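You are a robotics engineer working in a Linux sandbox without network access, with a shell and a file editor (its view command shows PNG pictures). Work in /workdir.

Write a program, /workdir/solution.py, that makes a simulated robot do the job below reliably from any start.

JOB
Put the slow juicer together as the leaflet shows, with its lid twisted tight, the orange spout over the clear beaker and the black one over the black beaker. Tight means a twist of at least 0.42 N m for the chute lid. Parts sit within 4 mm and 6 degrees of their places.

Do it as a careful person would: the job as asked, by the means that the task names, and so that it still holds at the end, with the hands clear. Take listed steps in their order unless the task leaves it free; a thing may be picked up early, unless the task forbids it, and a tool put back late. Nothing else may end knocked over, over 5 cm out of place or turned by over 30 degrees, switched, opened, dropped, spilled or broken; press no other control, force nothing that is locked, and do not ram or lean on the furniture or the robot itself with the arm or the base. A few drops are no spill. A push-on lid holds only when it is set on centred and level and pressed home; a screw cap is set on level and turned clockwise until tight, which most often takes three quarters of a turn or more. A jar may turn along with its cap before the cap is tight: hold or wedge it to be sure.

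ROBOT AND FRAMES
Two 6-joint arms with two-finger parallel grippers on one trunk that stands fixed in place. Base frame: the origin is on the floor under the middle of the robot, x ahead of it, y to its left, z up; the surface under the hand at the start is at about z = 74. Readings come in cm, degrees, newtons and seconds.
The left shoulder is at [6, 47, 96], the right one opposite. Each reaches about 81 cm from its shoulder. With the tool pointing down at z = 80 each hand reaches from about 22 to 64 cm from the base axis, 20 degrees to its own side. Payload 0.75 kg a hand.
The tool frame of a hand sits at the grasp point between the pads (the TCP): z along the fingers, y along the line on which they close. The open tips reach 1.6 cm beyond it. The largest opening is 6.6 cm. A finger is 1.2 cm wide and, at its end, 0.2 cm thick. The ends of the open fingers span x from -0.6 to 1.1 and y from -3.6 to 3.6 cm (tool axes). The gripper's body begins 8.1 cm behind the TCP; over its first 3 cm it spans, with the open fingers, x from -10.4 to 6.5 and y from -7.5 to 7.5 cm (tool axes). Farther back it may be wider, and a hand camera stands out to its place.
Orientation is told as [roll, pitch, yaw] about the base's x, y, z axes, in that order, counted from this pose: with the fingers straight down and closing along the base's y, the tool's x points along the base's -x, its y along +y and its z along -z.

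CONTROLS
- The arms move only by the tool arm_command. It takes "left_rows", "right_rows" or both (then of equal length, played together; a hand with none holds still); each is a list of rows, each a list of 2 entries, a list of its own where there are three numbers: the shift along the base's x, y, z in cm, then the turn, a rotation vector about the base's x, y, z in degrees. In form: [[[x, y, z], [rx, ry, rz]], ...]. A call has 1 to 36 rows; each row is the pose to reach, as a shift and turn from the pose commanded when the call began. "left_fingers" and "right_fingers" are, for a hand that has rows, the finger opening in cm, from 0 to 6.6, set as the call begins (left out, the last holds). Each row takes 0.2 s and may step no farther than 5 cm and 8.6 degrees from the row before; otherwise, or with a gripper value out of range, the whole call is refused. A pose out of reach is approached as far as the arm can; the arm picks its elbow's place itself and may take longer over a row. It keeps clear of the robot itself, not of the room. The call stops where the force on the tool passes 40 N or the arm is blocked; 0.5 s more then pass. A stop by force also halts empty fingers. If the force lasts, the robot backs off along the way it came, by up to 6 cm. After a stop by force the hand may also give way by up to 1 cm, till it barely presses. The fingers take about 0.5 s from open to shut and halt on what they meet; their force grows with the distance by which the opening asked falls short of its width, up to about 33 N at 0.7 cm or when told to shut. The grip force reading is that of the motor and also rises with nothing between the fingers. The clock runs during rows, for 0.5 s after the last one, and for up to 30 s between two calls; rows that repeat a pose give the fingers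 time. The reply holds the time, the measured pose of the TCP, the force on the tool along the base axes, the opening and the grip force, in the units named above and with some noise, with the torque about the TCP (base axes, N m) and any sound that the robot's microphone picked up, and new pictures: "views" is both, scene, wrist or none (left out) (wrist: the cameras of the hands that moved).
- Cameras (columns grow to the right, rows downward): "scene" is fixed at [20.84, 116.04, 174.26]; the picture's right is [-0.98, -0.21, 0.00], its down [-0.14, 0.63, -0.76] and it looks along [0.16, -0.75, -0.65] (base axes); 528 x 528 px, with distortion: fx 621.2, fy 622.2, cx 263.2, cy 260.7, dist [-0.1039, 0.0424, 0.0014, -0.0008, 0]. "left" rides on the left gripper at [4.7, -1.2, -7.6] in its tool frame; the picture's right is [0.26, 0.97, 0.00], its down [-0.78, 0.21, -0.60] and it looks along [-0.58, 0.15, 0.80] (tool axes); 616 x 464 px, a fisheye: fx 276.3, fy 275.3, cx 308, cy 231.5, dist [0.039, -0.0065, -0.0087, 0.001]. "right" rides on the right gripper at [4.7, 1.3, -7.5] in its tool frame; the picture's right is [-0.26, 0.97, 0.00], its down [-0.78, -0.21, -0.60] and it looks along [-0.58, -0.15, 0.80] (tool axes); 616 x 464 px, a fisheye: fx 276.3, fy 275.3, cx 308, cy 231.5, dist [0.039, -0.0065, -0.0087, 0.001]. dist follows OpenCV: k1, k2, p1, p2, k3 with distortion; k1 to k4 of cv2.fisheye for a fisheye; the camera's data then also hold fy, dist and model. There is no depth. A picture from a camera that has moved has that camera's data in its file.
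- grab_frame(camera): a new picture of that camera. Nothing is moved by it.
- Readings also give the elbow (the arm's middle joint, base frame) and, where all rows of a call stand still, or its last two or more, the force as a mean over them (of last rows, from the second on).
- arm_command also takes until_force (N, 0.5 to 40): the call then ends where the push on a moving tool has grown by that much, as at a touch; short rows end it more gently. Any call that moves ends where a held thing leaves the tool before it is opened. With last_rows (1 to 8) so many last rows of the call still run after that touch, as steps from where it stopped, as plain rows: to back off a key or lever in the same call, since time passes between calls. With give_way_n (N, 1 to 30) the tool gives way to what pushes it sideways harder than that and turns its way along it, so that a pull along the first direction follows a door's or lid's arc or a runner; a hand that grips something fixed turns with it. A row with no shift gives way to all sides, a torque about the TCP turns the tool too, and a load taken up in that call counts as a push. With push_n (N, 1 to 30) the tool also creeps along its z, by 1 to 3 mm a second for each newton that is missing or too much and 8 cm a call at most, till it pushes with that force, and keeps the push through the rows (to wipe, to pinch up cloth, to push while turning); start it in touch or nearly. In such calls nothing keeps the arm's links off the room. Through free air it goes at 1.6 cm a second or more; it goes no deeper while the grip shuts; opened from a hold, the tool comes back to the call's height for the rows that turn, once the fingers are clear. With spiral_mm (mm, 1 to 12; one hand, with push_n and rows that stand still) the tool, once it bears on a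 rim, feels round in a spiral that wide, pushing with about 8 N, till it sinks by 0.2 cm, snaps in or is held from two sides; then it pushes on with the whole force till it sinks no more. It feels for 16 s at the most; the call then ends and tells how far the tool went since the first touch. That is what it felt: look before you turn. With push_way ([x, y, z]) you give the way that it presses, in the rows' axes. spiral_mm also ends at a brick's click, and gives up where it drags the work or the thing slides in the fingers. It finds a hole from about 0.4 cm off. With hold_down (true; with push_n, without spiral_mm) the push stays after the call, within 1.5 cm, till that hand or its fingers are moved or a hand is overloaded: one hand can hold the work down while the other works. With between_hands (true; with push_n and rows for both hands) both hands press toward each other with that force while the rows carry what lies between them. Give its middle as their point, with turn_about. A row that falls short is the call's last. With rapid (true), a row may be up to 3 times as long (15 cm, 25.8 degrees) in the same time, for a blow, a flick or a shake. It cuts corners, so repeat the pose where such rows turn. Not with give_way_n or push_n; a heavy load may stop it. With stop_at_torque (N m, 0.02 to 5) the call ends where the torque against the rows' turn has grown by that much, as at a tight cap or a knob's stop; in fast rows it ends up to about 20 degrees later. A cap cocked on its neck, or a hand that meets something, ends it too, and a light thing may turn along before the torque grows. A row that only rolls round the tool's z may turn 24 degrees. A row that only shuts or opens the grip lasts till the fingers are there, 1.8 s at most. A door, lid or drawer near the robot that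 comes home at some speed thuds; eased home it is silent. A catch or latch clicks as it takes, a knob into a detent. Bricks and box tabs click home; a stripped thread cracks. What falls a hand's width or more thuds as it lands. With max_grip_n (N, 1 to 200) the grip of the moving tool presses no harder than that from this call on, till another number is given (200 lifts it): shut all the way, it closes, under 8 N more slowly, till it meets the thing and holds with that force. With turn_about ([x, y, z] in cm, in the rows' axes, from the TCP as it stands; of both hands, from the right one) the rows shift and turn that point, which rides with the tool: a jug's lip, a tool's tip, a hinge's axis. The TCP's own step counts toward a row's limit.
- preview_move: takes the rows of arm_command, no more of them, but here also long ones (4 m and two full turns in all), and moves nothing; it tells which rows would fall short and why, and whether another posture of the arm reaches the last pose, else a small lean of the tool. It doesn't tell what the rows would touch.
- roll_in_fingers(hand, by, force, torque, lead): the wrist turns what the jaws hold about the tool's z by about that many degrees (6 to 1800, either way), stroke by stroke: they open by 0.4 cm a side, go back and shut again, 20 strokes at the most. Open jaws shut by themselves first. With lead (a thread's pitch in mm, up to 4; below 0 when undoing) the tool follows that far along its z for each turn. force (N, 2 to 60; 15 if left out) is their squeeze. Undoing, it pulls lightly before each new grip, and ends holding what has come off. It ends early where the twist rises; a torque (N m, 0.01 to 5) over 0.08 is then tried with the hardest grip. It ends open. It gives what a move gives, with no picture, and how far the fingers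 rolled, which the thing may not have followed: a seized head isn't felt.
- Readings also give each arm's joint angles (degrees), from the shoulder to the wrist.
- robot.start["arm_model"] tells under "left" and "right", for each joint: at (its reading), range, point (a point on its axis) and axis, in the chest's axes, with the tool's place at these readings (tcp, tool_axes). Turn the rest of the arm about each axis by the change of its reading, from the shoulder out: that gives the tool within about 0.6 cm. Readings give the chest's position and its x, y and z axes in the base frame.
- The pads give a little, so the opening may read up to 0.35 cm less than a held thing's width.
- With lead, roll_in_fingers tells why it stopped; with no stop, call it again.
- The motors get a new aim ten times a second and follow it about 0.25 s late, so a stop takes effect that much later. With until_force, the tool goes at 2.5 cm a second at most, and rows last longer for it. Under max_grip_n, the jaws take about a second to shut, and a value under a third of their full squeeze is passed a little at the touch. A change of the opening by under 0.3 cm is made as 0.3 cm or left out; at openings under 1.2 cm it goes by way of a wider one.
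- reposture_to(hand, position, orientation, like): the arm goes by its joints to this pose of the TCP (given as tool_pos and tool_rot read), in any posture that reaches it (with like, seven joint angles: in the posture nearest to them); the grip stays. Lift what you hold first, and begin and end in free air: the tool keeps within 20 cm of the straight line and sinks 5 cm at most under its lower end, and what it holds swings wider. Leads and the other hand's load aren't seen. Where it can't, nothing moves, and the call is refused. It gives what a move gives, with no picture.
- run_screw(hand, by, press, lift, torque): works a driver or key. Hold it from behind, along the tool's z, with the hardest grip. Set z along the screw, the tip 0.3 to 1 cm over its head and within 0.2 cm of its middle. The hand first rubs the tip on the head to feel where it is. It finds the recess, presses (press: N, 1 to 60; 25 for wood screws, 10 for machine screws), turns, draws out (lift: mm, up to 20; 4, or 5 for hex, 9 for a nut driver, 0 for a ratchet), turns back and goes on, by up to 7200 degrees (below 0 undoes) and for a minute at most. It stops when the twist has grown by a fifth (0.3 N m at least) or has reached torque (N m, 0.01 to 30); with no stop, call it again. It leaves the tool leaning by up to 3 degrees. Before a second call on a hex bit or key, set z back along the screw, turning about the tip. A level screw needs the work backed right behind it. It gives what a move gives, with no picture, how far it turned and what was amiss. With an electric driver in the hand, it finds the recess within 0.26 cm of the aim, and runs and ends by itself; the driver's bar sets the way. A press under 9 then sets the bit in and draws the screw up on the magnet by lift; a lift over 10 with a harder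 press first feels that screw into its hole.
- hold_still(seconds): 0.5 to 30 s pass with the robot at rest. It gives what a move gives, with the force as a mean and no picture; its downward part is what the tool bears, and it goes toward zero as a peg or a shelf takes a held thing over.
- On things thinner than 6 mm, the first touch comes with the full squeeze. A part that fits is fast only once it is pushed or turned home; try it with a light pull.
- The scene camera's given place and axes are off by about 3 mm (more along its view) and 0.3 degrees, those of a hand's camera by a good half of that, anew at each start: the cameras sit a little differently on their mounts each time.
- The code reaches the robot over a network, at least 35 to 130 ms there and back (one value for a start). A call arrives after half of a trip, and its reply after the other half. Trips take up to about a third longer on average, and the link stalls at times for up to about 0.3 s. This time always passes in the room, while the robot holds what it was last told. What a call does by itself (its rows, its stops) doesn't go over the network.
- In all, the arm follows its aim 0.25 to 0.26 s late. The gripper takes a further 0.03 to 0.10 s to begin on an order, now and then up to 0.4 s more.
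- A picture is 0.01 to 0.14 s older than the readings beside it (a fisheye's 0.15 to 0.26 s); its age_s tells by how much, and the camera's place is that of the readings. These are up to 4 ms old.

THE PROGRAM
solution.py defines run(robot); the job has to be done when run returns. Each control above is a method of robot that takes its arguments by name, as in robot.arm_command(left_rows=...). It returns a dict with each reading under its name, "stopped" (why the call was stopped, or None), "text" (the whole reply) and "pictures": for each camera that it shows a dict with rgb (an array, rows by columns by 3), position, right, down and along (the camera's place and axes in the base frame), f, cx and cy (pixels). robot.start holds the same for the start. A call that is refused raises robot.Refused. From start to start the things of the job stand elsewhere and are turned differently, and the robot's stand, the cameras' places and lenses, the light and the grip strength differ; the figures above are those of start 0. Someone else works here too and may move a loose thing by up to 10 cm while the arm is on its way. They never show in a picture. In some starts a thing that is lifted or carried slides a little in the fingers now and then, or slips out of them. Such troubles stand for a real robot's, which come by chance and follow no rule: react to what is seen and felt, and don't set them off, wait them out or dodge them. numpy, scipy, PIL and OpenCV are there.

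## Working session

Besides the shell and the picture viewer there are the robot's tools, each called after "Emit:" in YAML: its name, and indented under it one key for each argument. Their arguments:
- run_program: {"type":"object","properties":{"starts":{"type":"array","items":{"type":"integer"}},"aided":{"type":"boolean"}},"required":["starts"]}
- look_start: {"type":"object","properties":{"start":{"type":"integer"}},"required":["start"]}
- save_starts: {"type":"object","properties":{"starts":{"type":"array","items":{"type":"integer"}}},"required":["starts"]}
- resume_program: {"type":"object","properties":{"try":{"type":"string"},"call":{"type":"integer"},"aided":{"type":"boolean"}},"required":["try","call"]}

Start 0 reads:
t: 0.0
left_tool_pos: [34.37, 8.03, 102.62]
left_tool_rot: [1.1, 0.8, -0.3]
left_wrist_force: [-0.3, 0.0, 0.5]
left_torque: [0.01, -0.02, -0.02]
left_width: 6.6
left_finger_force: 0.0
left_joint angles: [53.9, 26.6, 0.0, 58.7, 0.0, 96.0, 53.6]
left_elbow: [17.11, 31.8, 120.11]
right_tool_pos: [29.29, -19.88, 109.99]
right_tool_rot: [-0.8, 0.8, 0.2]
right_wrist_force: [0.4, 0.0, 0.5]
right_torque: [0.02, -0.02, 0.0]
right_width: 6.6
right_finger_force: 0.0
right_joint angles: [49.3, 0.9, 0.0, 81.3, 0.2, 99.0, 49.0]
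right_elbow: [10.21, -42.11, 125.89]
chest position: [-0.0, -0.01, 96.0]
chest axes: [[1.0, -0.0002, 0.0], [0.0002, 1.0, 0.0], [0.0, 0.0, 1.0]]
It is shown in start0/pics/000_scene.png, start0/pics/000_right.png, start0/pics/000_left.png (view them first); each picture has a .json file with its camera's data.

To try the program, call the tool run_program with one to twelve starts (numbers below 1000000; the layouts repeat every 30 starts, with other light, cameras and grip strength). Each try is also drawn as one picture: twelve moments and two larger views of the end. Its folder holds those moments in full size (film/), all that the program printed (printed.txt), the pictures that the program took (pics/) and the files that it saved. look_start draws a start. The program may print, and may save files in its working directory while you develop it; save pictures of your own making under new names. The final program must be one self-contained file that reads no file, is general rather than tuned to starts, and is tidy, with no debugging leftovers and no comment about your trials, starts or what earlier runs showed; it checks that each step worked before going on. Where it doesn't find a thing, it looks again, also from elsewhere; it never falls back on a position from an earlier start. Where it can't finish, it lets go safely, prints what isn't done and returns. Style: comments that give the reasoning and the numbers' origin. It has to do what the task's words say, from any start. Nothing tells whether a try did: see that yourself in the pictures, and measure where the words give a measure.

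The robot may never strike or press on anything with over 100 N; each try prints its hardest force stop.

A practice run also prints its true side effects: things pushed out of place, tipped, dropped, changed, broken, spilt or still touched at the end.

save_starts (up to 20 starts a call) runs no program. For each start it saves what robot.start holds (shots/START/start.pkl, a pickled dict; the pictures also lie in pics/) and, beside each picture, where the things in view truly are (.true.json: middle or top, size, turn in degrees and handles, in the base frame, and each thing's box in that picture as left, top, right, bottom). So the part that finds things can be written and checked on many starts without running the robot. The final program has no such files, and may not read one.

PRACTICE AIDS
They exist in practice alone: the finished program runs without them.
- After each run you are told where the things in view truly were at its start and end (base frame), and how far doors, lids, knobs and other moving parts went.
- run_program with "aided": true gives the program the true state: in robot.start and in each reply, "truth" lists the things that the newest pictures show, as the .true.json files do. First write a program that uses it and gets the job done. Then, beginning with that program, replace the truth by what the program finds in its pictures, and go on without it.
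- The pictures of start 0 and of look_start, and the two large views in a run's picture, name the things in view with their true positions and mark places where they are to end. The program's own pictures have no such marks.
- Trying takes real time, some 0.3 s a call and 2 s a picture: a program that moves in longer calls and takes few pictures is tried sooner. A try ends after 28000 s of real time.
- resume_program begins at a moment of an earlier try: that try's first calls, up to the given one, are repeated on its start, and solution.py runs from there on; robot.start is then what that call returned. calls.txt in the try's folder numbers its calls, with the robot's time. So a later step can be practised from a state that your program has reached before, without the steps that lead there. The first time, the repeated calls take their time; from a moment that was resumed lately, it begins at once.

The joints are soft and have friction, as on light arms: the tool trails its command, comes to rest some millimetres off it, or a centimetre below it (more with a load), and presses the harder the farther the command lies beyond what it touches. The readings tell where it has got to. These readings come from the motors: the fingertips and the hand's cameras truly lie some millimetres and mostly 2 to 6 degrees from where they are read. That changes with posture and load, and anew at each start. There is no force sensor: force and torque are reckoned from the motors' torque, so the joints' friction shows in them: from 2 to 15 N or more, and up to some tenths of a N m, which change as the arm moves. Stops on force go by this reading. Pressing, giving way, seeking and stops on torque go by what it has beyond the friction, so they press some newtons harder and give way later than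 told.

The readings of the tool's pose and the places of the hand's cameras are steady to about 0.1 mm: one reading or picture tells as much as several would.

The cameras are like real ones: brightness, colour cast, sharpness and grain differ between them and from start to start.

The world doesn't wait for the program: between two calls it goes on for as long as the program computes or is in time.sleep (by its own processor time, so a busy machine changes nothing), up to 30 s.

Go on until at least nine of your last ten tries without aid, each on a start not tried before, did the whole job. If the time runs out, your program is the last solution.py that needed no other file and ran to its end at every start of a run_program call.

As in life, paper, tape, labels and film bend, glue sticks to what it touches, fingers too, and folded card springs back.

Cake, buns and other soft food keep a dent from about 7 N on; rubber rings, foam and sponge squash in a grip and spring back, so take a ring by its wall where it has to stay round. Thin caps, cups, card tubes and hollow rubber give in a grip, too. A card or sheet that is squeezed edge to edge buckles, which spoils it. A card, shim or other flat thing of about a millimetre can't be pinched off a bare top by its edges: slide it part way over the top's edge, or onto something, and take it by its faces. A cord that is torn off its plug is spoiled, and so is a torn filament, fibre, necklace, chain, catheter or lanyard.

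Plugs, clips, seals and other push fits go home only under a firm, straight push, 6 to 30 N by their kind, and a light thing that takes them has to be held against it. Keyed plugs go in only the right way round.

```bash
cd /workdir; ls -laR . | head -50; cat start0/pics/*.json; nproc; free -g; python3 -c "import numpy, scipy, cv2, PIL; print(numpy.__version__, scipy.__version__, cv2.__version__, PIL.__version__)"; python3 --version; pip list 2>/dev/null
```

```text
.:
total 16
drwxr-xr-x  4 agent agent 4096 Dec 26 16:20 .
drwxr-xr-x 22 root  root  4096 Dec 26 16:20 ..
drwxr-xr-x  2 agent agent 4096 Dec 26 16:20 pics
drwxr-xr-x  3 agent agent 4096 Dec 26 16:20 start0

./pics:
total 8
drwxr-xr-x 2 agent agent 4096 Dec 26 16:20 .
drwxr-xr-x 4 agent agent 4096 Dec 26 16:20 ..

./start0:
total 12
drwxr-xr-x 3 agent agent 4096 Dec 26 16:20 .
drwxr-xr-x 4 agent agent 4096 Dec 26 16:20 ..
drwxr-xr-x 2 agent agent 4096 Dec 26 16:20 pics

./start0/pics:
total 1192
drwxr-xr-x 2 agent agent   4096 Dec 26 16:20 .
drwxr-xr-x 3 agent agent   4096 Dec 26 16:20 ..
-rw-r--r-- 1 agent agent    268 Jan  1  1970 000_left.json
-rw-r--r-- 1 agent agent 373441 Jan  1  1970 000_left.png
-rw-r--r-- 1 agent agent    273 Jan  1  1970 000_right.json
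-rw-r--r-- 1 agent agent 395821 Jan  1  1970 000_right.png
-rw-r--r-- 1 agent agent    276 Jan  1  1970 000_scene.json
-rw-r--r-- 1 agent agent 421928 Jan  1  1970 000_scene.png
{"position": [29.81, 6.63, 110.17], "right": [-0.2506, 0.9678, 0.022], "down": [0.7857, 0.1901, 0.5887], "along": [0.5656, 0.1647, -0.808], "f": 276.3, "cx": 308.0, "cy": 231.5, "fy": 275.3, "dist": [0.039, -0.0065, -0.0087, 0.001], "model": "fisheye", "age_s": 0.185}{"position": [24.66, -18.6, 117.68], "right": [0.2527, 0.9674, -0.0177], "down": [0.7857, -0.1945, 0.5873], "along": [0.5648, -0.1623, -0.8091], "f": 276.3, "cx": 308.0, "cy": 231.5, "fy": 275.3, "dist": [0.039, -0.0065, -0.0087, 0.001], "model": "fisheye", "age_s": 0.217}{"position": [20.84, 116.04, 174.26], "right": [-0.9767, -0.2146, 0.0], "down": [-0.1385, 0.6304, -0.7638], "along": [0.1639, -0.746, -0.6454], "f": 621.2, "cx": 263.2, "cy": 260.7, "fy": 622.2, "dist": [-0.1039, 0.0424, 0.0014, -0.0008, 0], "model": "radial", "age_s": 0.092}2
               total        used        free      shared  buff/cache   available
Mem:               3           0           3           0           0           3
Swap:              0           0           0
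2.3.5 1.16.1 4.12.0 12.3.0
Python 3.13.15
```

View /workdir/start0/pics/000_scene.png

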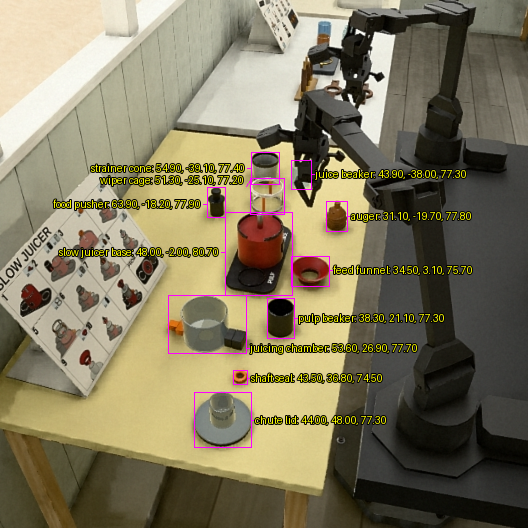

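View /workdir/start0/pics/000_right.png

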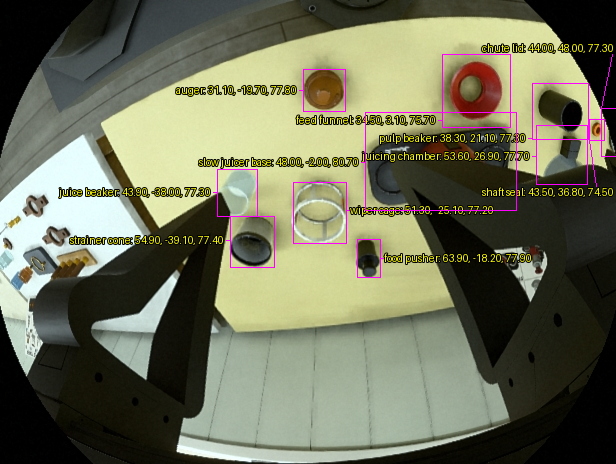

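View /workdir/start0/pics/000_left.png

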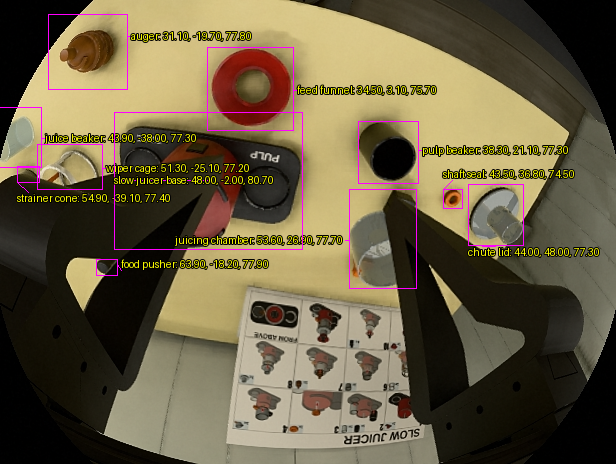

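Emit:
save_starts:
  starts: [0,1,2,3,4,5,6,7,8,9,10,11,12,13,14,15,16,17,18,19]

```text
shots/0: start.pkl, pics/000_scene.true.json, pics/000_right.true.json, pics/000_left.true.json
shots/1: start.pkl, pics/000_scene.true.json, pics/000_right.true.json, pics/000_left.true.json
shots/2: start.pkl, pics/000_scene.true.json, pics/000_right.true.json, pics/000_left.true.json
shots/3: start.pkl, pics/000_scene.true.json, pics/000_right.true.json, pics/000_left.true.json
shots/4: start.pkl, pics/000_scene.true.json, pics/000_right.true.json, pics/000_left.true.json
shots/5: start.pkl, pics/000_scene.true.json, pics/000_right.true.json, pics/000_left.true.json
shots/6: start.pkl, pics/000_scene.true.json, pics/000_right.true.json, pics/000_left.true.json
shots/7: start.pkl, pics/000_scene.true.json, pics/000_right.true.json, pics/000_left.true.json
shots/8: start.pkl, pics/000_scene.true.json, pics/000_right.true.json, pics/000_left.true.json
shots/9: start.pkl, pics/000_scene.true.json, pics/000_right.true.json, pics/000_left.true.json
shots/10: start.pkl, pics/000_scene.true.json, pics/000_right.true.json, pics/000_left.true.json
shots/11: start.pkl, pics/000_scene.true.json, pics/000_right.true.json, pics/000_left.true.json
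shots/12: start.pkl, pics/000_scene.true.json, pics/000_right.true.json, pics/000_left.true.json
shots/13: start.pkl, pics/000_scene.true.json, pics/000_right.true.json, pics/000_left.true.json
shots/14: start.pkl, pics/000_scene.true.json, pics/000_right.true.json, pics/000_left.true.json
shots/15: start.pkl, pics/000_scene.true.json, pics/000_right.true.json, pics/000_left.true.json
shots/16: start.pkl, pics/000_scene.true.json, pics/000_right.true.json, pics/000_left.true.json
shots/17: start.pkl, pics/000_scene.true.json, pics/000_right.true.json, pics/000_left.true.json
shots/18: start.pkl, pics/000_scene.true.json, pics/000_right.true.json, pics/000_left.true.json
shots/19: start.pkl, pics/000_scene.true.json, pics/000_right.true.json, pics/000_left.true.json
```

```bash
cd /workdir; ls -R shots/0; cat shots/0/pics/000_scene.true.json; python3 -c "
import pickle
s=pickle.load(open('shots/0/start.pkl','rb'))
for k,v in s.items():
    if k=='pictures':
        for c,p in v.items(): print(c,{a:(b.shape if hasattr(b,'shape') else b) for a,b in p.items()})
    else: print(k,':',v)
"
```

```text
shots/0:
pics
start.pkl

shots/0/pics:
000_left.json
000_left.png
000_left.true.json
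000_right.json
000_right.png
000_right.true.json
000_scene.json
000_scene.png
000_scene.true.json
{"time_s": 0.0, "things": [{"name": "juice beaker", "centre": [43.9, -38.0, 77.3], "size": [5.9, 5.9, 6.6], "yaw": 17.0, "tilt": 0, "foot_top_z": [74.0, 80.6], "box": [291, 160, 311, 189]}, {"name": "pulp beaker", "centre": [38.3, 21.1, 77.3], "size": [5.9, 5.9, 6.6], "yaw": 124.0, "tilt": 0, "foot_top_z": [74.0, 80.6], "box": [267, 298, 294, 338]}, {"name": "shaft seal", "centre": [43.5, 36.8, 74.5], "size": [3.1, 3.1, 1.0], "yaw": -70.0, "tilt": 0, "foot_top_z": [74.0, 75.0], "box": [233, 370, 247, 384]}, {"name": "juicing chamber", "centre": [53.6, 26.9, 77.7], "size": [17.6, 10.1, 7.5], "yaw": -5.0, "tilt": 0, "foot_top_z": [74.0, 81.5], "box": [168, 295, 246, 353]}, {"name": "wiper cage", "centre": [51.3, -25.1, 77.2], "size": [9.1, 9.1, 6.4], "yaw": -90.0, "tilt": 0, "foot_top_z": [74.0, 80.4], "box": [250, 178, 284, 214]}, {"name": "strainer cone", "centre": [54.9, -39.1, 77.4], "size": [8.1, 8.1, 6.8], "yaw": 152.0, "tilt": 0, "foot_top_z": [74.0, 80.8], "box": [251, 152, 279, 184]}, {"name": "auger", "centre": [31.1, -19.7, 77.8], "size": [5.4, 5.4, 7.7], "yaw": 73.0, "tilt": 0, "foot_top_z": [74.0, 81.7], "box": [326, 201, 347, 231]}, {"name": "feed funnel", "centre": [34.5, 3.1, 75.7], "size": [9.3, 9.3, 3.4], "yaw": 175.0, "tilt": 0, "foot_top_z": [74.0, 77.4], "box": [291, 256, 329, 286]}, {"name": "food pusher", "centre": [63.9, -18.2, 77.9], "size": [4.7, 4.7, 7.8], "yaw": 125.0, "tilt": 0, "foot_top_z": [74.0, 81.8], "box": [207, 187, 225, 217]}, {"name": "chute lid", "centre": [44.0, 48.0, 77.3], "size": [11.1, 11.1, 6.6], "yaw": 119.0, "tilt": 0, "foot_top_z": [74.0, 80.6], "box": [194, 392, 251, 447]}, {"name": "slow juicer base", "centre": [48.0, -2.0, 80.7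], "size": [27.0, 12.5, 13.5], "yaw": -90.0, "tilt": 0, "foot_top_z": [74.0, 87.5], "box": [225, 212, 292, 295]}]}stopped : None
text : t: 0.0
left_tool_pos: [34.37, 8.03, 102.62]
left_tool_rot: [1.1, 0.8, -0.3]
left_wrist_force: [-0.3, 0.0, 0.5]
left_torque: [0.01, -0.02, -0.02]
left_width: 6.6
left_finger_force: 0.0
left_joint angles: [53.9, 26.6, 0.0, 58.7, 0.0, 96.0, 53.6]
left_elbow: [17.11, 31.8, 120.11]
right_tool_pos: [29.29, -19.88, 109.99]
right_tool_rot: [-0.8, 0.8, 0.2]
right_wrist_force: [0.4, 0.0, 0.5]
right_torque: [0.02, -0.02, 0.0]
right_width: 6.6
right_finger_force: 0.0
right_joint angles: [49.3, 0.9, 0.0, 81.3, 0.2, 99.0, 49.0]
right_elbow: [10.21, -42.11, 125.89]
chest position: [-0.0, -0.01, 96.0]
chest axes: [[1.0, -0.0002, 0.0], [0.0002, 1.0, 0.0], [0.0, 0.0, 1.0]]
t : 0.0
left_tool_pos : [34.37, 8.03, 102.62]
left_tool_rot : [1.1, 0.8, -0.3]
left_wrist_force : [-0.3, 0.0, 0.5]
left_torque : [0.01, -0.02, -0.02]
left_width : 6.6
left_finger_force : 0.0
left_joint angles : [53.9, 26.6, 0.0, 58.7, 0.0, 96.0, 53.6]
left_elbow : [17.11, 31.8, 120.11]
right_tool_pos : [29.29, -19.88, 109.99]
right_tool_rot : [-0.8, 0.8, 0.2]
right_wrist_force : [0.4, 0.0, 0.5]
right_torque : [0.02, -0.02, 0.0]
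right_width : 6.6
right_finger_force : 0.0
right_joint angles : [49.3, 0.9, 0.0, 81.3, 0.2, 99.0, 49.0]
right_elbow : [10.21, -42.11, 125.89]
chest position : [-0.0, -0.01, 96.0]
chest axes : [[1.0, -0.0002, 0.0], [0.0002, 1.0, 0.0], [0.0, 0.0, 1.0]]
scene {'position': (3,), 'right': (3,), 'down': (3,), 'along': (3,), 'f': 621.2, 'cx': 263.2, 'cy': 260.7, 'fy': 622.2, 'dist': (5,), 'model': 'radial', 'age_s': 0.092, 'rgb': (528, 528, 3)}
right {'position': (3,), 'right': (3,), 'down': (3,), 'along': (3,), 'f': 276.3, 'cx': 308.0, 'cy': 231.5, 'fy': 275.3, 'dist': (4,), 'model': 'fisheye', 'age_s': 0.217, 'rgb': (464, 616, 3)}
left {'position': (3,), 'right': (3,), 'down': (3,), 'along': (3,), 'f': 276.3, 'cx': 308.0, 'cy': 231.5, 'fy': 275.3, 'dist': (4,), 'model': 'fisheye', 'age_s': 0.185, 'rgb': (464, 616, 3)}
arm_model : {'left': {'at': [53.93, 26.64, 0.0, 58.74, 0.05, 96.01, 53.64], 'range': [[-175.0, 175.0], [-104.0, 70.0], [0.0, 0.0], [2.0, 178.0], [-175.0, 175.0], [-105.0, 126.0], [-175.0, 175.0]], 'point': [[6.0, 47.0, -4.81], [6.0, 47.0, 0.0], [6.0, 47.0, 0.0], [17.05, 31.82, 24.14], [28.79, 15.71, 25.76], [34.66, 7.65, 26.56], [34.5, 7.85, 16.09]], 'axis': [[0.0, 0.0, -1.0], [0.8083, 0.5888, 0.0], [0.0, 0.0, 0.0], [0.8083, 0.5888, 0.0], [-0.5868, 0.8057, -0.0806], [0.8083, 0.5887, -0.0009], [0.0149, -0.019, 0.9997]], 'slides': [False, False, False, False, False, False, False], 'tcp': [34.37, 8.03, 6.59], 'tool_axes': [[-0.9999, 0.0043, 0.0142], [0.0046, 0.9998, 0.019], [-0.0141, 0.019, -0.9997]]}, 'right': {'at': [49.3, 0.9, 0.0, 81.32, 0.16, 98.97, 49.04], 'range': [[-175.0, 175.0], [-104.0, 70.0], [0.0, 0.0], [2.0, 178.0], [-175.0, 175.0], [-105.0, 126.0], [-175.0, 175.0]], 'point': [[6.0, -47.0, -4.8], [6.0, -47.0, 0.0], [6.0, -47.0, 0.0], [10.19, -42.13, 29.9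], [23.11, -27.1, 32.61], [29.57, -19.59, 33.97], [29.41, -19.74, 23.49]], 'axis': [[0.0, 0.0, 1.0], [-0.7581, 0.6521, 0.0], [0.0, 0.0, 0.0], [-0.7581, 0.6521, 0.0], [0.6461, 0.7512, 0.1354], [-0.7584, 0.6518, 0.0027], [-0.0155, -0.0139, -0.9998]], 'slides': [False, False, False, False, False, False, False], 'tcp': [29.27, -19.87, 14.0], 'tool_axes': [[-0.9999, -0.0041, 0.0148], [-0.0043, 0.9999, -0.0139], [-0.0147, -0.0139, -0.9998]]}}
```

Emit:
save_starts:
  starts: [20,21,22,23,24,25,26,27,28,29,30,31,32,33,34,35,36,37,38,39]

```text
shots/20: start.pkl, pics/000_scene.true.json, pics/000_right.true.json, pics/000_left.true.json
shots/21: start.pkl, pics/000_scene.true.json, pics/000_right.true.json, pics/000_left.true.json
shots/22: start.pkl, pics/000_scene.true.json, pics/000_right.true.json, pics/000_left.true.json
shots/23: start.pkl, pics/000_scene.true.json, pics/000_right.true.json, pics/000_left.true.json
shots/24: start.pkl, pics/000_scene.true.json, pics/000_right.true.json, pics/000_left.true.json
shots/25: start.pkl, pics/000_scene.true.json, pics/000_right.true.json, pics/000_left.true.json
shots/26: start.pkl, pics/000_scene.true.json, pics/000_right.true.json, pics/000_left.true.json
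shots/27: start.pkl, pics/000_scene.true.json, pics/000_right.true.json, pics/000_left.true.json
shots/28: start.pkl, pics/000_scene.true.json, pics/000_right.true.json, pics/000_left.true.json
shots/29: start.pkl, pics/000_scene.true.json, pics/000_right.true.json, pics/000_left.true.json
shots/30: start.pkl, pics/000_scene.true.json, pics/000_right.true.json, pics/000_left.true.json
shots/31: start.pkl, pics/000_scene.true.json, pics/000_right.true.json, pics/000_left.true.json
shots/32: start.pkl, pics/000_scene.true.json, pics/000_right.true.json, pics/000_left.true.json
shots/33: start.pkl, pics/000_scene.true.json, pics/000_right.true.json, pics/000_left.true.json
shots/34: start.pkl, pics/000_scene.true.json, pics/000_right.true.json, pics/000_left.true.json
shots/35: start.pkl, pics/000_scene.true.json, pics/000_right.true.json, pics/000_left.true.json
shots/36: start.pkl, pics/000_scene.true.json, pics/000_right.true.json, pics/000_left.true.json
shots/37: start.pkl, pics/000_scene.true.json, pics/000_right.true.json, pics/000_left.true.json
shots/38: start.pkl, pics/000_scene.true.json, pics/000_right.true.json, pics/000_left.true.json
shots/39: start.pkl, pics/000_scene.true.json, pics/000_right.true.json, pics/000_left.true.json
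```

```bash
cd /workdir; mkdir -p v; cat > mont.py <<'E'
import sys
from PIL import Image, ImageDraw
def mont(files,out,cols,scale=1.0,labels=None):
    ims=[Image.open(f).convert('RGB') if isinstance(f,str) else f for f in files]
    ims=[i.resize((int(i.width*scale),int(i.height*scale)),Image.LANCZOS) for i in ims]
    w=max(i.width for i in ims);h=max(i.height for i in ims)
    rows=(len(ims)+cols-1)//cols
    M=Image.new('RGB',(w*cols,h*rows))
    d=ImageDraw.Draw(M)
    for k,i in enumerate(ims):
        M.paste(i,((k%cols)*w,(k//cols)*h))
        l=labels[k] if labels else (files[k][-30:] if isinstance(files[k],str) else '')
        d.text(((k%cols)*w+3,(k//cols)*h+3),l,fill=(255,0,255))
    M.save(out)
if __name__=='__main__':
    mont(sys.argv[4:],sys.argv[1],int(sys.argv[2]),float(sys.argv[3]))
E
python3 mont.py v/m.png 4 0.9 $(for i in 0 1 2 3 4 5 6 7 8 9 10 11; do echo shots/$i/pics/000_scene.png; done)
```

```text
(no output)
```

View /workdir/v/m.png

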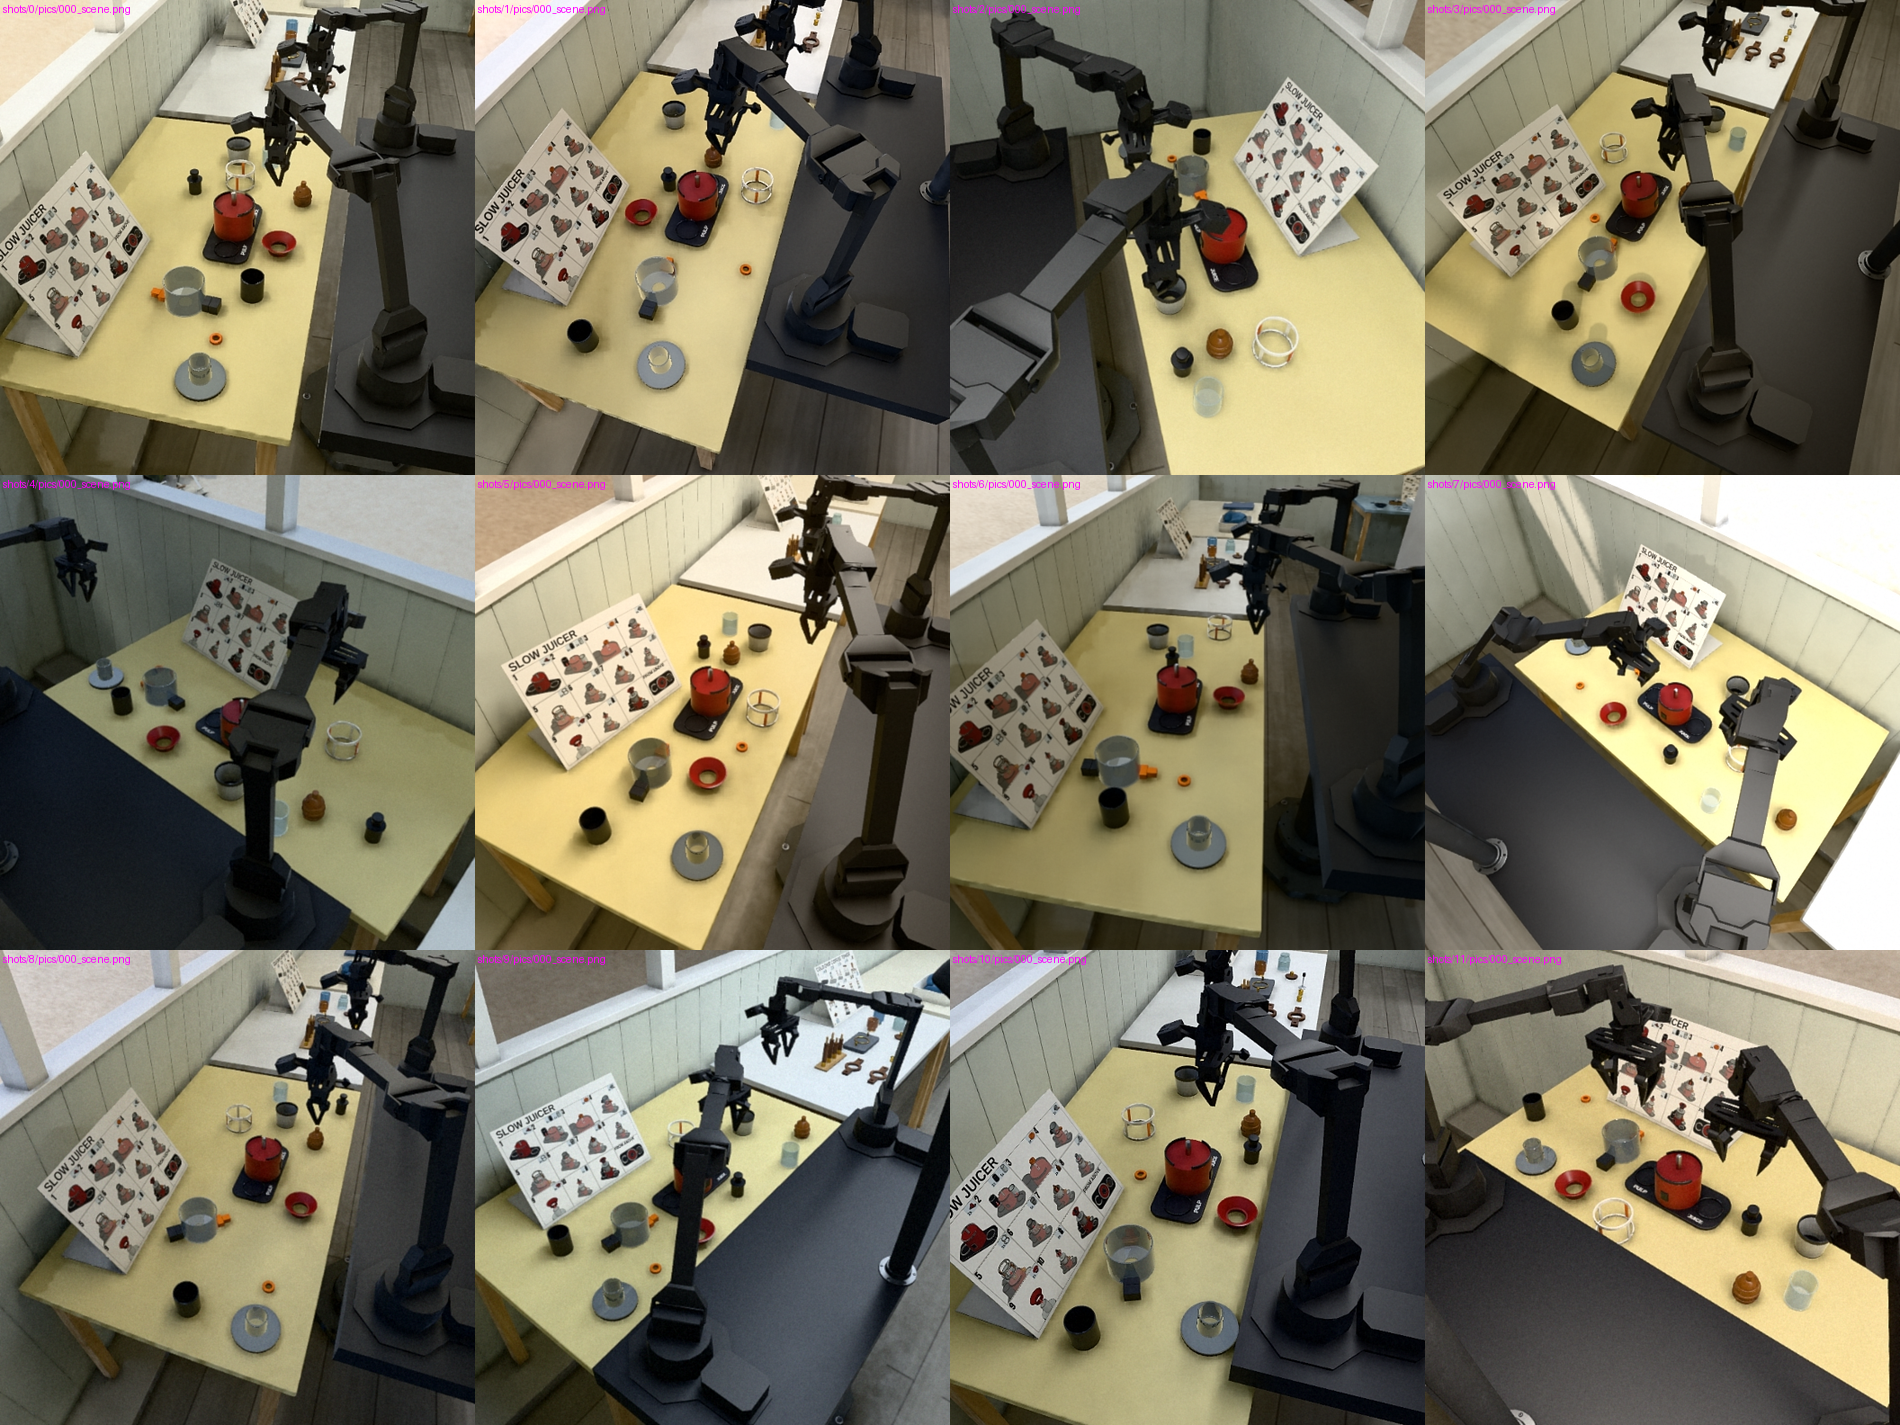

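```bash
cd /workdir; cat > truth.py <<'E'
import json,glob,pickle
import numpy as np
def truth(i):
    T={}
    for c in ['scene','left','right']:
        for t in json.load(open(f'shots/{i}/pics/000_{c}.true.json'))['things']:
            T[t['name']]=t
    return T
E
python3 -c "
from truth import *
names=['slow juicer base','juice beaker','pulp beaker','shaft seal','juicing chamber','wiper cage','strainer cone','auger','feed funnel','food pusher','chute lid']
print('   ',' '.join(f'{n[:14]:14s}' for n in names))
S={}
for i in range(40):
    T=truth(i)
    print(f'{i:2d}',' '.join((f\"{T[n]['centre'][0]:3.0f},{T[n]['centre'][1]:3.0f},{T[n]['yaw']:4.0f}  \" if n in T else ' '*14) for n in names), [n for n in T if n not in names], T['slow juicer base']['foot_top_z'])
    for n in T: S.setdefault(n,set()).add((tuple(T[n]['size']),T[n]['tilt']))
for n in S: print(n,S[n])
for i in range(40):
    s=pickle.load(open(f'shots/{i}/start.pkl','rb'))
    print(i,s['left_tool_pos'],s['right_tool_pos'],s['chest position'][2],s['pictures']['scene']['position'],s['pictures']['scene']['f'],s['pictures']['left']['f'],s['pictures']['right']['f'])
"
```

```text
    slow juicer ba juice beaker   pulp beaker    shaft seal     juicing chambe wiper cage     strainer cone  auger          feed funnel    food pusher    chute lid     
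 0  48, -2, -90    44,-38,  17    38, 21, 124    44, 37, -70    54, 27,  -5    51,-25, -90    55,-39, 152    31,-20,  73    34,  3, 175    64,-18, 125    44, 48, 119   [] [74.0, 87.5]
 1  43, 18, -90    29,-26,-127    55, 65, 173    24, 34, 156    44, 46, -89    28,  7, -78    63,-16, 102    44, -1, 155    57, 26,  86    54, 13,  22    36, 64,  55   [] [74.0, 87.5]
 2  53,  8, -90    38,-30,   7    59, 50,-157    49, 47,   0    52, 34, -78    55,-22, 117    36, -5,-163    44,-19, 106    35, 33,  67    35,-22,-139    38, 54, 112   [] [74.0, 87.5]
 3  48,  3, -90    30,-36,-119    48, 45,  22    58, 14,  93    49, 27, -90    67,-13,  83    41,-42, -85    36, -6,-102    33, 32, 151    52,-36,  93    36, 52,-106   [] [74.0, 87.5]Traceback (most recent call last):
  File "<string>", line 8, in <module>
    print(f'{i:2d}',' '.join((f"{T[n]['centre'][0]:3.0f},{T[n]['centre'][1]:3.0f},{T[n]['yaw']:4.0f}  " if n in T else ' '*14) for n in names), [n for n in T if n not in names], T['slow juicer base']['foot_top_z'])
                                                                                                                                                                                  ~^^^^^^^^^^^^^^^^^^^^
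KeyError: 'slow juicer base'
```

```bash
cd /workdir; python3 -c "
from truth import *
names=['slow juicer base','juice beaker','pulp beaker','shaft seal','juicing chamber','wiper cage','strainer cone','auger','feed funnel','food pusher','chute lid']
print('   ',' '.join(f'{n[:14]:14s}' for n in names))
S={}
for i in range(40):
    T=truth(i)
    print(f'{i:2d}',' '.join((f\"{T[n]['centre'][0]:3.0f},{T[n]['centre'][1]:3.0f},{T[n]['yaw']:4.0f}  \" if n in T else ' '*14) for n in names), [n for n in T if n not in names], set(t['foot_top_z'][0] for t in T.values()))
    for n in T: S.setdefault(n,set()).add((tuple(T[n]['size']),T[n]['tilt']))
for n in S: print(n,S[n])
for i in range(0,40,3):
    s=pickle.load(open(f'shots/{i}/start.pkl','rb'))
    print(i,s['left_tool_pos'],s['right_tool_pos'],s['chest position'][2],s['pictures']['scene']['position'],s['pictures']['scene']['f'],s['pictures']['left']['f'],s['pictures']['right']['f'])
"
```

```text
    slow juicer ba juice beaker   pulp beaker    shaft seal     juicing chambe wiper cage     strainer cone  auger          feed funnel    food pusher    chute lid     
 0  48, -2, -90    44,-38,  17    38, 21, 124    44, 37, -70    54, 27,  -5    51,-25, -90    55,-39, 152    31,-20,  73    34,  3, 175    64,-18, 125    44, 48, 119   [] {74.0}
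 1  43, 18, -90    29,-26,-127    55, 65, 173    24, 34, 156    44, 46, -89    28,  7, -78    63,-16, 102    44, -1, 155    57, 26,  86    54, 13,  22    36, 64,  55   [] {74.0}
 2  53,  8, -90    38,-30,   7    59, 50,-157    49, 47,   0    52, 34, -78    55,-22, 117    36, -5,-163    44,-19, 106    35, 33,  67    35,-22,-139    38, 54, 112   [] {74.0}
 3  48,  3, -90    30,-36,-119    48, 45,  22    58, 14,  93    49, 27, -90    67,-13,  83    41,-42, -85    36, -6,-102    33, 32, 151    52,-36,  93    36, 52,-106   [] {74.0}
 4                 30,-33,  31    34, 27, 129    55, 34,-112    46, 23,  89    63,-30,  90    32,-18,  37    39,-37, 161    32,  7, -91    42,-52, -29    41, 43, 113   [] {74.0}
 5  53,  3, -90    62,-34,-143    59, 50,  -2    39, 14, -21    56, 31, -85    38,  1, -61    50,-30,  53    55,-19, -18    43, 27, 165    64,-17,-173    37, 46,   6   [] {74.0}
 6  53,  8, -90    55,-20,  88    59, 49,-146    46, 37,-137    62, 36,-175    45,-37,  78    66,-25,  40    33, -8, 118    38,  6,   4    58,-11, -39    41, 53,-156   [] {74.0}
 7  48, -2, -90    31,-31, 161    61, 42,-108    33, 31, -47    56, 24,-122    49,-29,-138    68,-13,-104    41,-50, 129    32, 12,-118    34,-12, 130    46, 47,-138   [] {74.0}
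 8  48,  8, -90    53,-35, -23    51, 58,-105    35, 47, -69    58, 36,-139    63,-13,-157    47,-20,  21    35,-10,-125    33, 20,  89    29,-34,-126    35, 58,  85   [] {74.0}
 9  43, -2, -90    26,-30, 103    55, 39, 111    30, 29, 152    44, 23, -99    61,-18, -46    48,-36, -57    31,-46,  55    29, 13,-127    31, -8,-138    31, 42, -83   [] {74.0}
10  38, 13, -90    31,-27,  91    46, 58, 136    50, 14,-142    43, 40, -68    57, -3, 149    49,-26,-117    27,-11, 115    24, 22,-157    24,  0,  78    23, 50, -90   ['juicer leaflet'] {74.0}
11  43, 13, -90    34,-24,  98    45, 66,  65    59, 59, -70    48, 35,   1    25, 18, 179    48,-20,-168    28,-14,  28    29, 35,  -1    44, -7,  63    31, 51,  81   [] {74.0}
12  48, -7, -90    49,-26, -83    59, 30, 102    39, 30, 175    50, 16, 162    64,-16, -61    54,-41,  58    29,-38,-137    31,-11,-174    29,-28, 172    34, 41,  24   [] {74.0}
13  48,  3, -90    48,-20, 148    53, 48,  -1    38, 34, -78    48, 30,-103    67,-25, -23    34,-26,  82    32,-14,-148    33, 20, -44    36, -5,-111    33, 49, -95   [] {74.0}
14  48, -2, -90    40,-41, 170    31, 13, -53    34, 33, -24    49, 22, 166    39,-24,-123    60,-36,  46    63,-21, -46    33,  0,  88    43,-49, 103    48, 42, 130   [] {74.0}
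15  43,  8, -90    33,-14, -59    62, 51, -89    24, 33, -86    44, 37,-141    63, -8,-143    50,-30,-169    25,  6,-155    27, 22, -79    37,-32,-128    32, 55,-108   ['juicer leaflet'] {74.0}
16  53,  8, -90    34,-11,  77    58, 46, 166    40, 17, -30    58, 32, 177    39,-30,  89    54,-20, 119    38,  4,  92    41, 35,  44    42,-20, -95    45, 52,-149   [] {74.0}
17  43, -2, -90    32,-37, 175    44, 34,   3    30, 39, 177    41, 22,   3    63,-20,  -7    50,-38,-110    45,-51,-174    25, 22, 175    40,-22, 121    44, 46,  -9   [] {74.0}
18  58, 13, -90    53,-21,-169    69, 54,-110    40, 45, -62    63, 39, 160    44, -2,  74    70,-19,  78    59,-12,-117    45, 35, 150    44, 23, 159    52, 58, 160   [] {74.0}
19  43,  3, -90    38,-17,-140    26, 28,  -1    31, 49, 122    41, 30,-110    59, -8, -79    47,-34,-141    28,-12,-160    28,  0,-135    30,-43, -77    48, 53,-149   [] {74.0}
20  43, 18, -90    30,-31, 159    45, 61,-126    56, 44,  53    46, 43,-103    28, 15, -67    50,-24, -37    56, 11,  96    28, 40,  55    53, -4,-125    28, 57,-152   [] {74.0}
21  53, -2, -90    36,-26,-145    54, 34, -57    36, 11, -68    53, 20,-177    58,-39,  -6    68, -7, 173    46,-35, 176    38,-14,   6    40, -1, -16    36, 46,-116   [] {74.0}
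22  38, 13, -90    30,-24, -96    44, 59,-114    51, 44, 162    39, 40,-100    56,  0, -83    53,-20, -76    26,  1, -48    25, 35, -15    34,-11, 142    27, 63,-171   [] {74.0}
23  43,  8, -90    42,-41,  82    46, 49,-147    57, 32, 130    47, 34, -90    51,-23, -47    28,-24,  99    38,-14,  35    24, 12,  42    30, -3, -14    28, 37, -72   [] {74.0}
24  48,  3, -90    29,-25, -91    63, 16,  29    34, 18, -64    40, 29, 173    63,-12,-136    41,-23,-117    45,-38,-138    55, 46,-131    37,  9,  77    38, 51,-111   [] {74.0}
25  53,  8, -90    48,-14,  41    43, 36,-126    63, 30, -46    38, 57, -91    30,-18, -75    67,-17,  13    38,-36, -19    37,  7,  32    59,-28,  71    57, 55,-160   [] {74.0}
26  43, 13, -90    26,-15,  39    53, 56, -73    29,  7, -30    49, 39,-108    59,-26,  27    28,-30,  93    35, -8, -80    28, 31,   9    40,-35,   2    31, 60, -86   [] {74.0}
27  53, -2, -90    37,-15, 164    39, 20,-122    38, 30, -42    63, 23,  79    70,-24,  87    67,-39,-151    41,-34,-122    36,  4,  32    51,-28, -27    59, 44,-134   [] {74.0}
28  48, -2, -90    30, -6,  -6    31,  8,  23    33, 38,  91    57, 23, -62    47,-28,  15    41,-44,  89    72,-31, -23    37, 27, 118    29,-29, 146    55, 44,   5   [] {74.0}
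29  48,  3, -90    32,-27, 179    56, 50, 145    40, 26,  41    54, 28, -72    46,-22, 177    42,-40, -73    61,-16,-150    35,  8,  -9    34, -9, -91    33, 49, -63   [] {74.0}
30  48, -2, -90    44,-38,  17    38, 21, 124    43, 37, -70    54, 27,  -5    51,-25, -90    55,-39, 152    31,-20,  73    34,  3, 175    64,-18, 125    44, 48, 119   [] {74.0}
31  43, 18, -90    29,-26,-127    55, 65, 173    24, 34, 156    44, 46, -89    28,  7, -78    63,-16, 102    44, -1, 155    57, 26,  86    54, 13,  22    36, 64,  55   [] {74.0}
32  53,  8, -90    38,-30,   7    59, 50,-157    49, 47,   0    52, 34, -78    55,-22, 117    36, -5,-163    44,-19, 106    35, 33,  67    35,-22,-139    38, 54, 112   [] {74.0}
33                 30,-36,-119    48, 45,  22    58, 14,  93    49, 27, -90    67,-13,  83    41,-42, -85    36, -6,-102    33, 32, 151    52,-36,  93    36, 52,-106   [] {74.0}
34  48, -7, -90    30,-33,  31    34, 27, 129    55, 34,-112    46, 23,  89    63,-30,  90    32,-18,  37    39,-37, 162    32,  7, -91    42,-52, -29    41, 43, 113   [] {74.0}
35  53,  3, -90    62,-34,-143    59, 50,  -2    39, 14, -20    56, 31, -85    38,  1, -61    50,-30,  53    55,-19, -18    43, 27, 165    65,-17,-173    37, 46,   6   [] {74.0}
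36  53,  8, -90    55,-20,  88    59, 49,-146    46, 37,-137    62, 36,-175    45,-37,  78    66,-25,  40    33, -8, 118    38,  6,   4    58,-11, -39    41, 53,-156   [] {74.0}
37  48, -2, -90    31,-31, 161    61, 42,-108    33, 31, -47    56, 24,-122    49,-29,-138    68,-13,-104    41,-50, 129    32, 12,-118    34,-12, 130    46, 47,-138   [] {74.0}
38  48,  8, -90    53,-35, -23    51, 58,-105    35, 47, -69    58, 36,-139    63,-13,-157    47,-20,  21    35,-10,-125    33, 20,  89    29,-34,-126    35, 58,  85   [] {74.0}
39  43, -2, -90    26,-30, 103    55, 39, 111    30, 29, 152    44, 23, -99    61,-18, -46    48,-36, -57    31,-46,  55    29, 13,-127    31, -8,-138    31, 42, -83   [] {74.0}
juice beaker {((5.9, 5.9, 6.6), 0)}
pulp beaker {((5.9, 5.9, 6.6), 0)}
shaft seal {((3.1, 3.1, 1.0), 0)}
juicing chamber {((17.6, 10.1, 7.5), 0)}
wiper cage {((9.1, 9.1, 6.4), 0)}
strainer cone {((8.1, 8.1, 6.8), 0)}
auger {((5.4, 5.4, 7.7), 0)}
feed funnel {((9.3, 9.3, 3.4), 0)}
food pusher {((4.7, 4.7, 7.8), 0)}
chute lid {((11.1, 11.1, 6.6), 0)}
slow juicer base {((27.0, 12.5, 13.5), 0)}
juicer leaflet {((42.0, 19.3, 26.5), 0)}
0 [34.37, 8.03, 102.62] [29.29, -19.88, 109.99] 96.0 [ 20.84 116.04 174.26] 621.2 276.3 276.3
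3 [35.07, 4.06, 102.51] [39.03, -30.97, 106.64] 96.01 [  9.39  67.6  170.58] 427.6 276.3 276.3
6 [33.74, 10.58, 102.64] [30.77, -17.46, 105.65] 96.0 [ 36.67  97.21 143.2 ] 437.1 276.3 276.3
9 [28.89, 0.19, 102.54] [34.35, -31.91, 108.64] 96.0 [-30.69  85.03 173.93] 553.8 276.3 276.3
12 [28.72, 3.59, 108.63] [42.45, -40.81, 105.27] 96.0 [-14.37  59.76 157.61] 401.3 276.3 276.3
15 [31.55, 16.04, 102.79] [32.42, -14.16, 105.25] 95.99 [-20.82 -48.95 151.27] 449.5 276.3 276.3
18 [36.53, 20.32, 102.75] [28.15, -6.21, 104.69] 95.99 [ 29.21  90.3  163.3 ] 465.5 276.3 276.3
21 [35.23, 1.66, 102.49] [34.01, -37.13, 115.4] 95.99 [ 23.62 122.   161.23] 631.0 276.3 276.3
24 [28.06, 6.95, 107.95] [34.03, -24.31, 109.3] 96.0 [ 14.37  80.99 157.68] 428.8 276.3 276.3
27 [35.05, 4.02, 102.54] [27.24, -22.77, 115.43] 96.0 [ 15.64  85.59 152.12] 496.8 276.3 276.3
30 [28.56, 4.33, 105.17] [34.21, -23.9, 102.87] 96.01 [ 27.7   72.29 171.79] 450.0 276.3 276.3
33 [37.85, 64.24, 101.5] [28.67, -20.78, 112.79] 95.99 [ 28.52  74.01 174.55] 423.1 276.3 276.3
36 [28.23, 6.38, 106.58] [31.88, -15.21, 102.8] 96.0 [ 21.23  87.77 154.56] 459.8 276.3 276.3
39 [28.89, 1.13, 102.58] [31.04, -31.81, 115.75] 96.0 [-30.07  68.81 189.15] 551.5 276.3 276.3
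```

```bash
cd /workdir; python3 -c "
from truth import *
print(truth(10)['juicer leaflet']);print(truth(15)['juicer leaflet'])
"; python3 mont.py v/m.png 3 1.0 $(for i in 10 15 5; do echo shots/$i/pics/000_left.png; done) $(for i in 10 15 5; do echo shots/$i/pics/000_right.png; done)
```

```text
{'name': 'juicer leaflet', 'centre': [62.8, 40.1, 87.3], 'size': [42.0, 19.3, 26.5], 'yaw': -92.0, 'tilt': 0, 'foot_top_z': [74.0, 100.5], 'box': [563, 119, 626, 183]}
{'name': 'juicer leaflet', 'centre': [71.2, 24.0, 87.3], 'size': [42.0, 19.3, 26.5], 'yaw': -92.0, 'tilt': 0, 'foot_top_z': [74.0, 100.5], 'box': [406, 250, 550, 427]}
```

View /workdir/v/m.png

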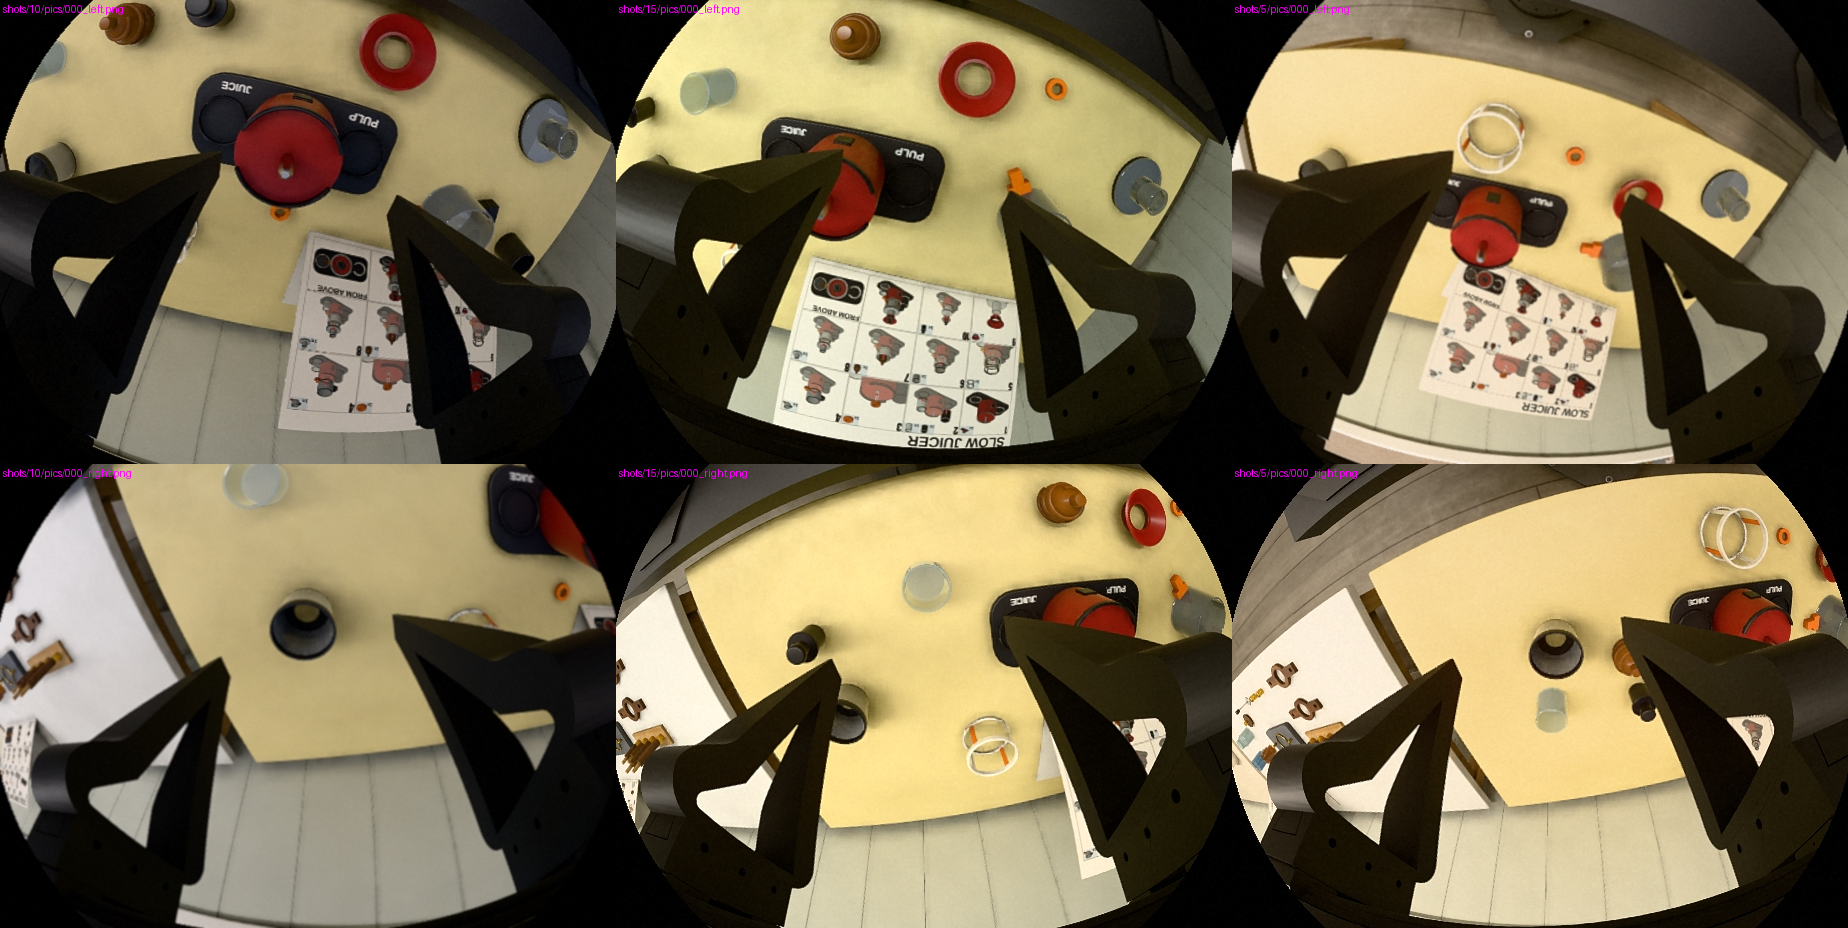

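```bash
cd /workdir; mkdir -p src; cat > src/explib.py <<'E'
import numpy as np, cv2, pickle, json, time, os
from scipy.spatial.transform import Rotation as Rot
R0=np.diag([-1.,1.,-1.])
def rpy2R(r): return Rot.from_euler('xyz',r,degrees=True).as_matrix()@R0
def R2rpy(R): return Rot.from_matrix(R@R0).as_euler('xyz',degrees=True)
def rv(R): return Rot.from_matrix(R).as_rotvec(degrees=True)
def Rv(v): return Rot.from_rotvec(np.asarray(v,float),degrees=True).as_matrix()
LOG=[]
class Arm:
    def __init__(s,robot,side):
        s.r=robot; s.side=side; s.take(robot.start)
        s.cp=s.p.copy(); s.cR=s.R.copy()
    def take(s,rep):
        s.rep=rep
        s.p=np.array(rep[s.side+'_tool_pos'],float); s.R=rpy2R(rep[s.side+'_tool_rot'])
        s.F=np.array(rep[s.side+'_wrist_force']); s.T=np.array(rep[s.side+'_torque'])
        s.w=rep[s.side+'_width']; s.q=rep[s.side+'_joint angles']
    def go(s,p=None,R=None,step=3.0,astep=7.,fingers=None,hold=0,views=None,tag='',**kw):
        p=s.cp if p is None else np.array(p,float); R=s.cR if R is None else R
        d=p-s.cp; a=rv(R@s.cR.T)
        n=max(1,int(np.ceil(max(np.linalg.norm(d)/step,np.linalg.norm(a)/astep))))
        n=min(n,36-hold)
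        rows=[[list(map(float,d*k/n)),list(map(float,a*k/n))] for k in range(1,n+1)]
        rows+= [rows[-1]]*hold
        args={s.side+'_rows':rows}
        if fingers is not None: args[s.side+'_fingers']=fingers
        if views: args['views']=views
        rep=s.r.arm_command(**args,**kw)
        s.cp=p.copy(); s.cR=R.copy(); s.take(rep)
        print(f"{tag:10s} t={rep['t']:.1f} cmd {np.round(p,2)} {np.round(R2rpy(R),1)} err {np.round(s.p-p,2)} {np.round(rv(s.R@R.T),1)} F {s.F} T {s.T} w {s.w} {rep[s.side+'_finger_force']} stop {rep['stopped']}")
        LOG.append(dict(tag=tag,side=s.side,cp=p.copy(),cR=R.copy(),rep=rep))
        if rep['stopped']: s.cp=s.p.copy(); s.cR=s.R.copy()
        return rep
def save():
    pickle.dump(LOG,open('log.pkl','wb'))
E
cat > src/e1.py <<'E'
def run(robot):
    print(os.getcwd(), os.listdir('.'))
    L=Arm(robot,'left')
    print(robot.start.get('truth'))
    r=L.go([40,24,104],rpy2R([0,-20,0]),views='wrist')
    print(r['text']); print(r.keys())
    for y in (36,25,14):
        for x,z in ((58,101),(55,93)):
            L.go([x,y,z],rpy2R([0,-25,0]),views='wrist',hold=2)
    L.go([45,24,104],rpy2R([0,-20,0]),views='wrist')
    print(robot.preview_move(left_rows=[[[0,0,0],[0,0,90]],[[0,0,0],[0,0,179]],[[50,0,0],[0,0,179]]]))
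    save()
E
cat src/explib.py src/e1.py > solution.py
```

```text
(no output)
```

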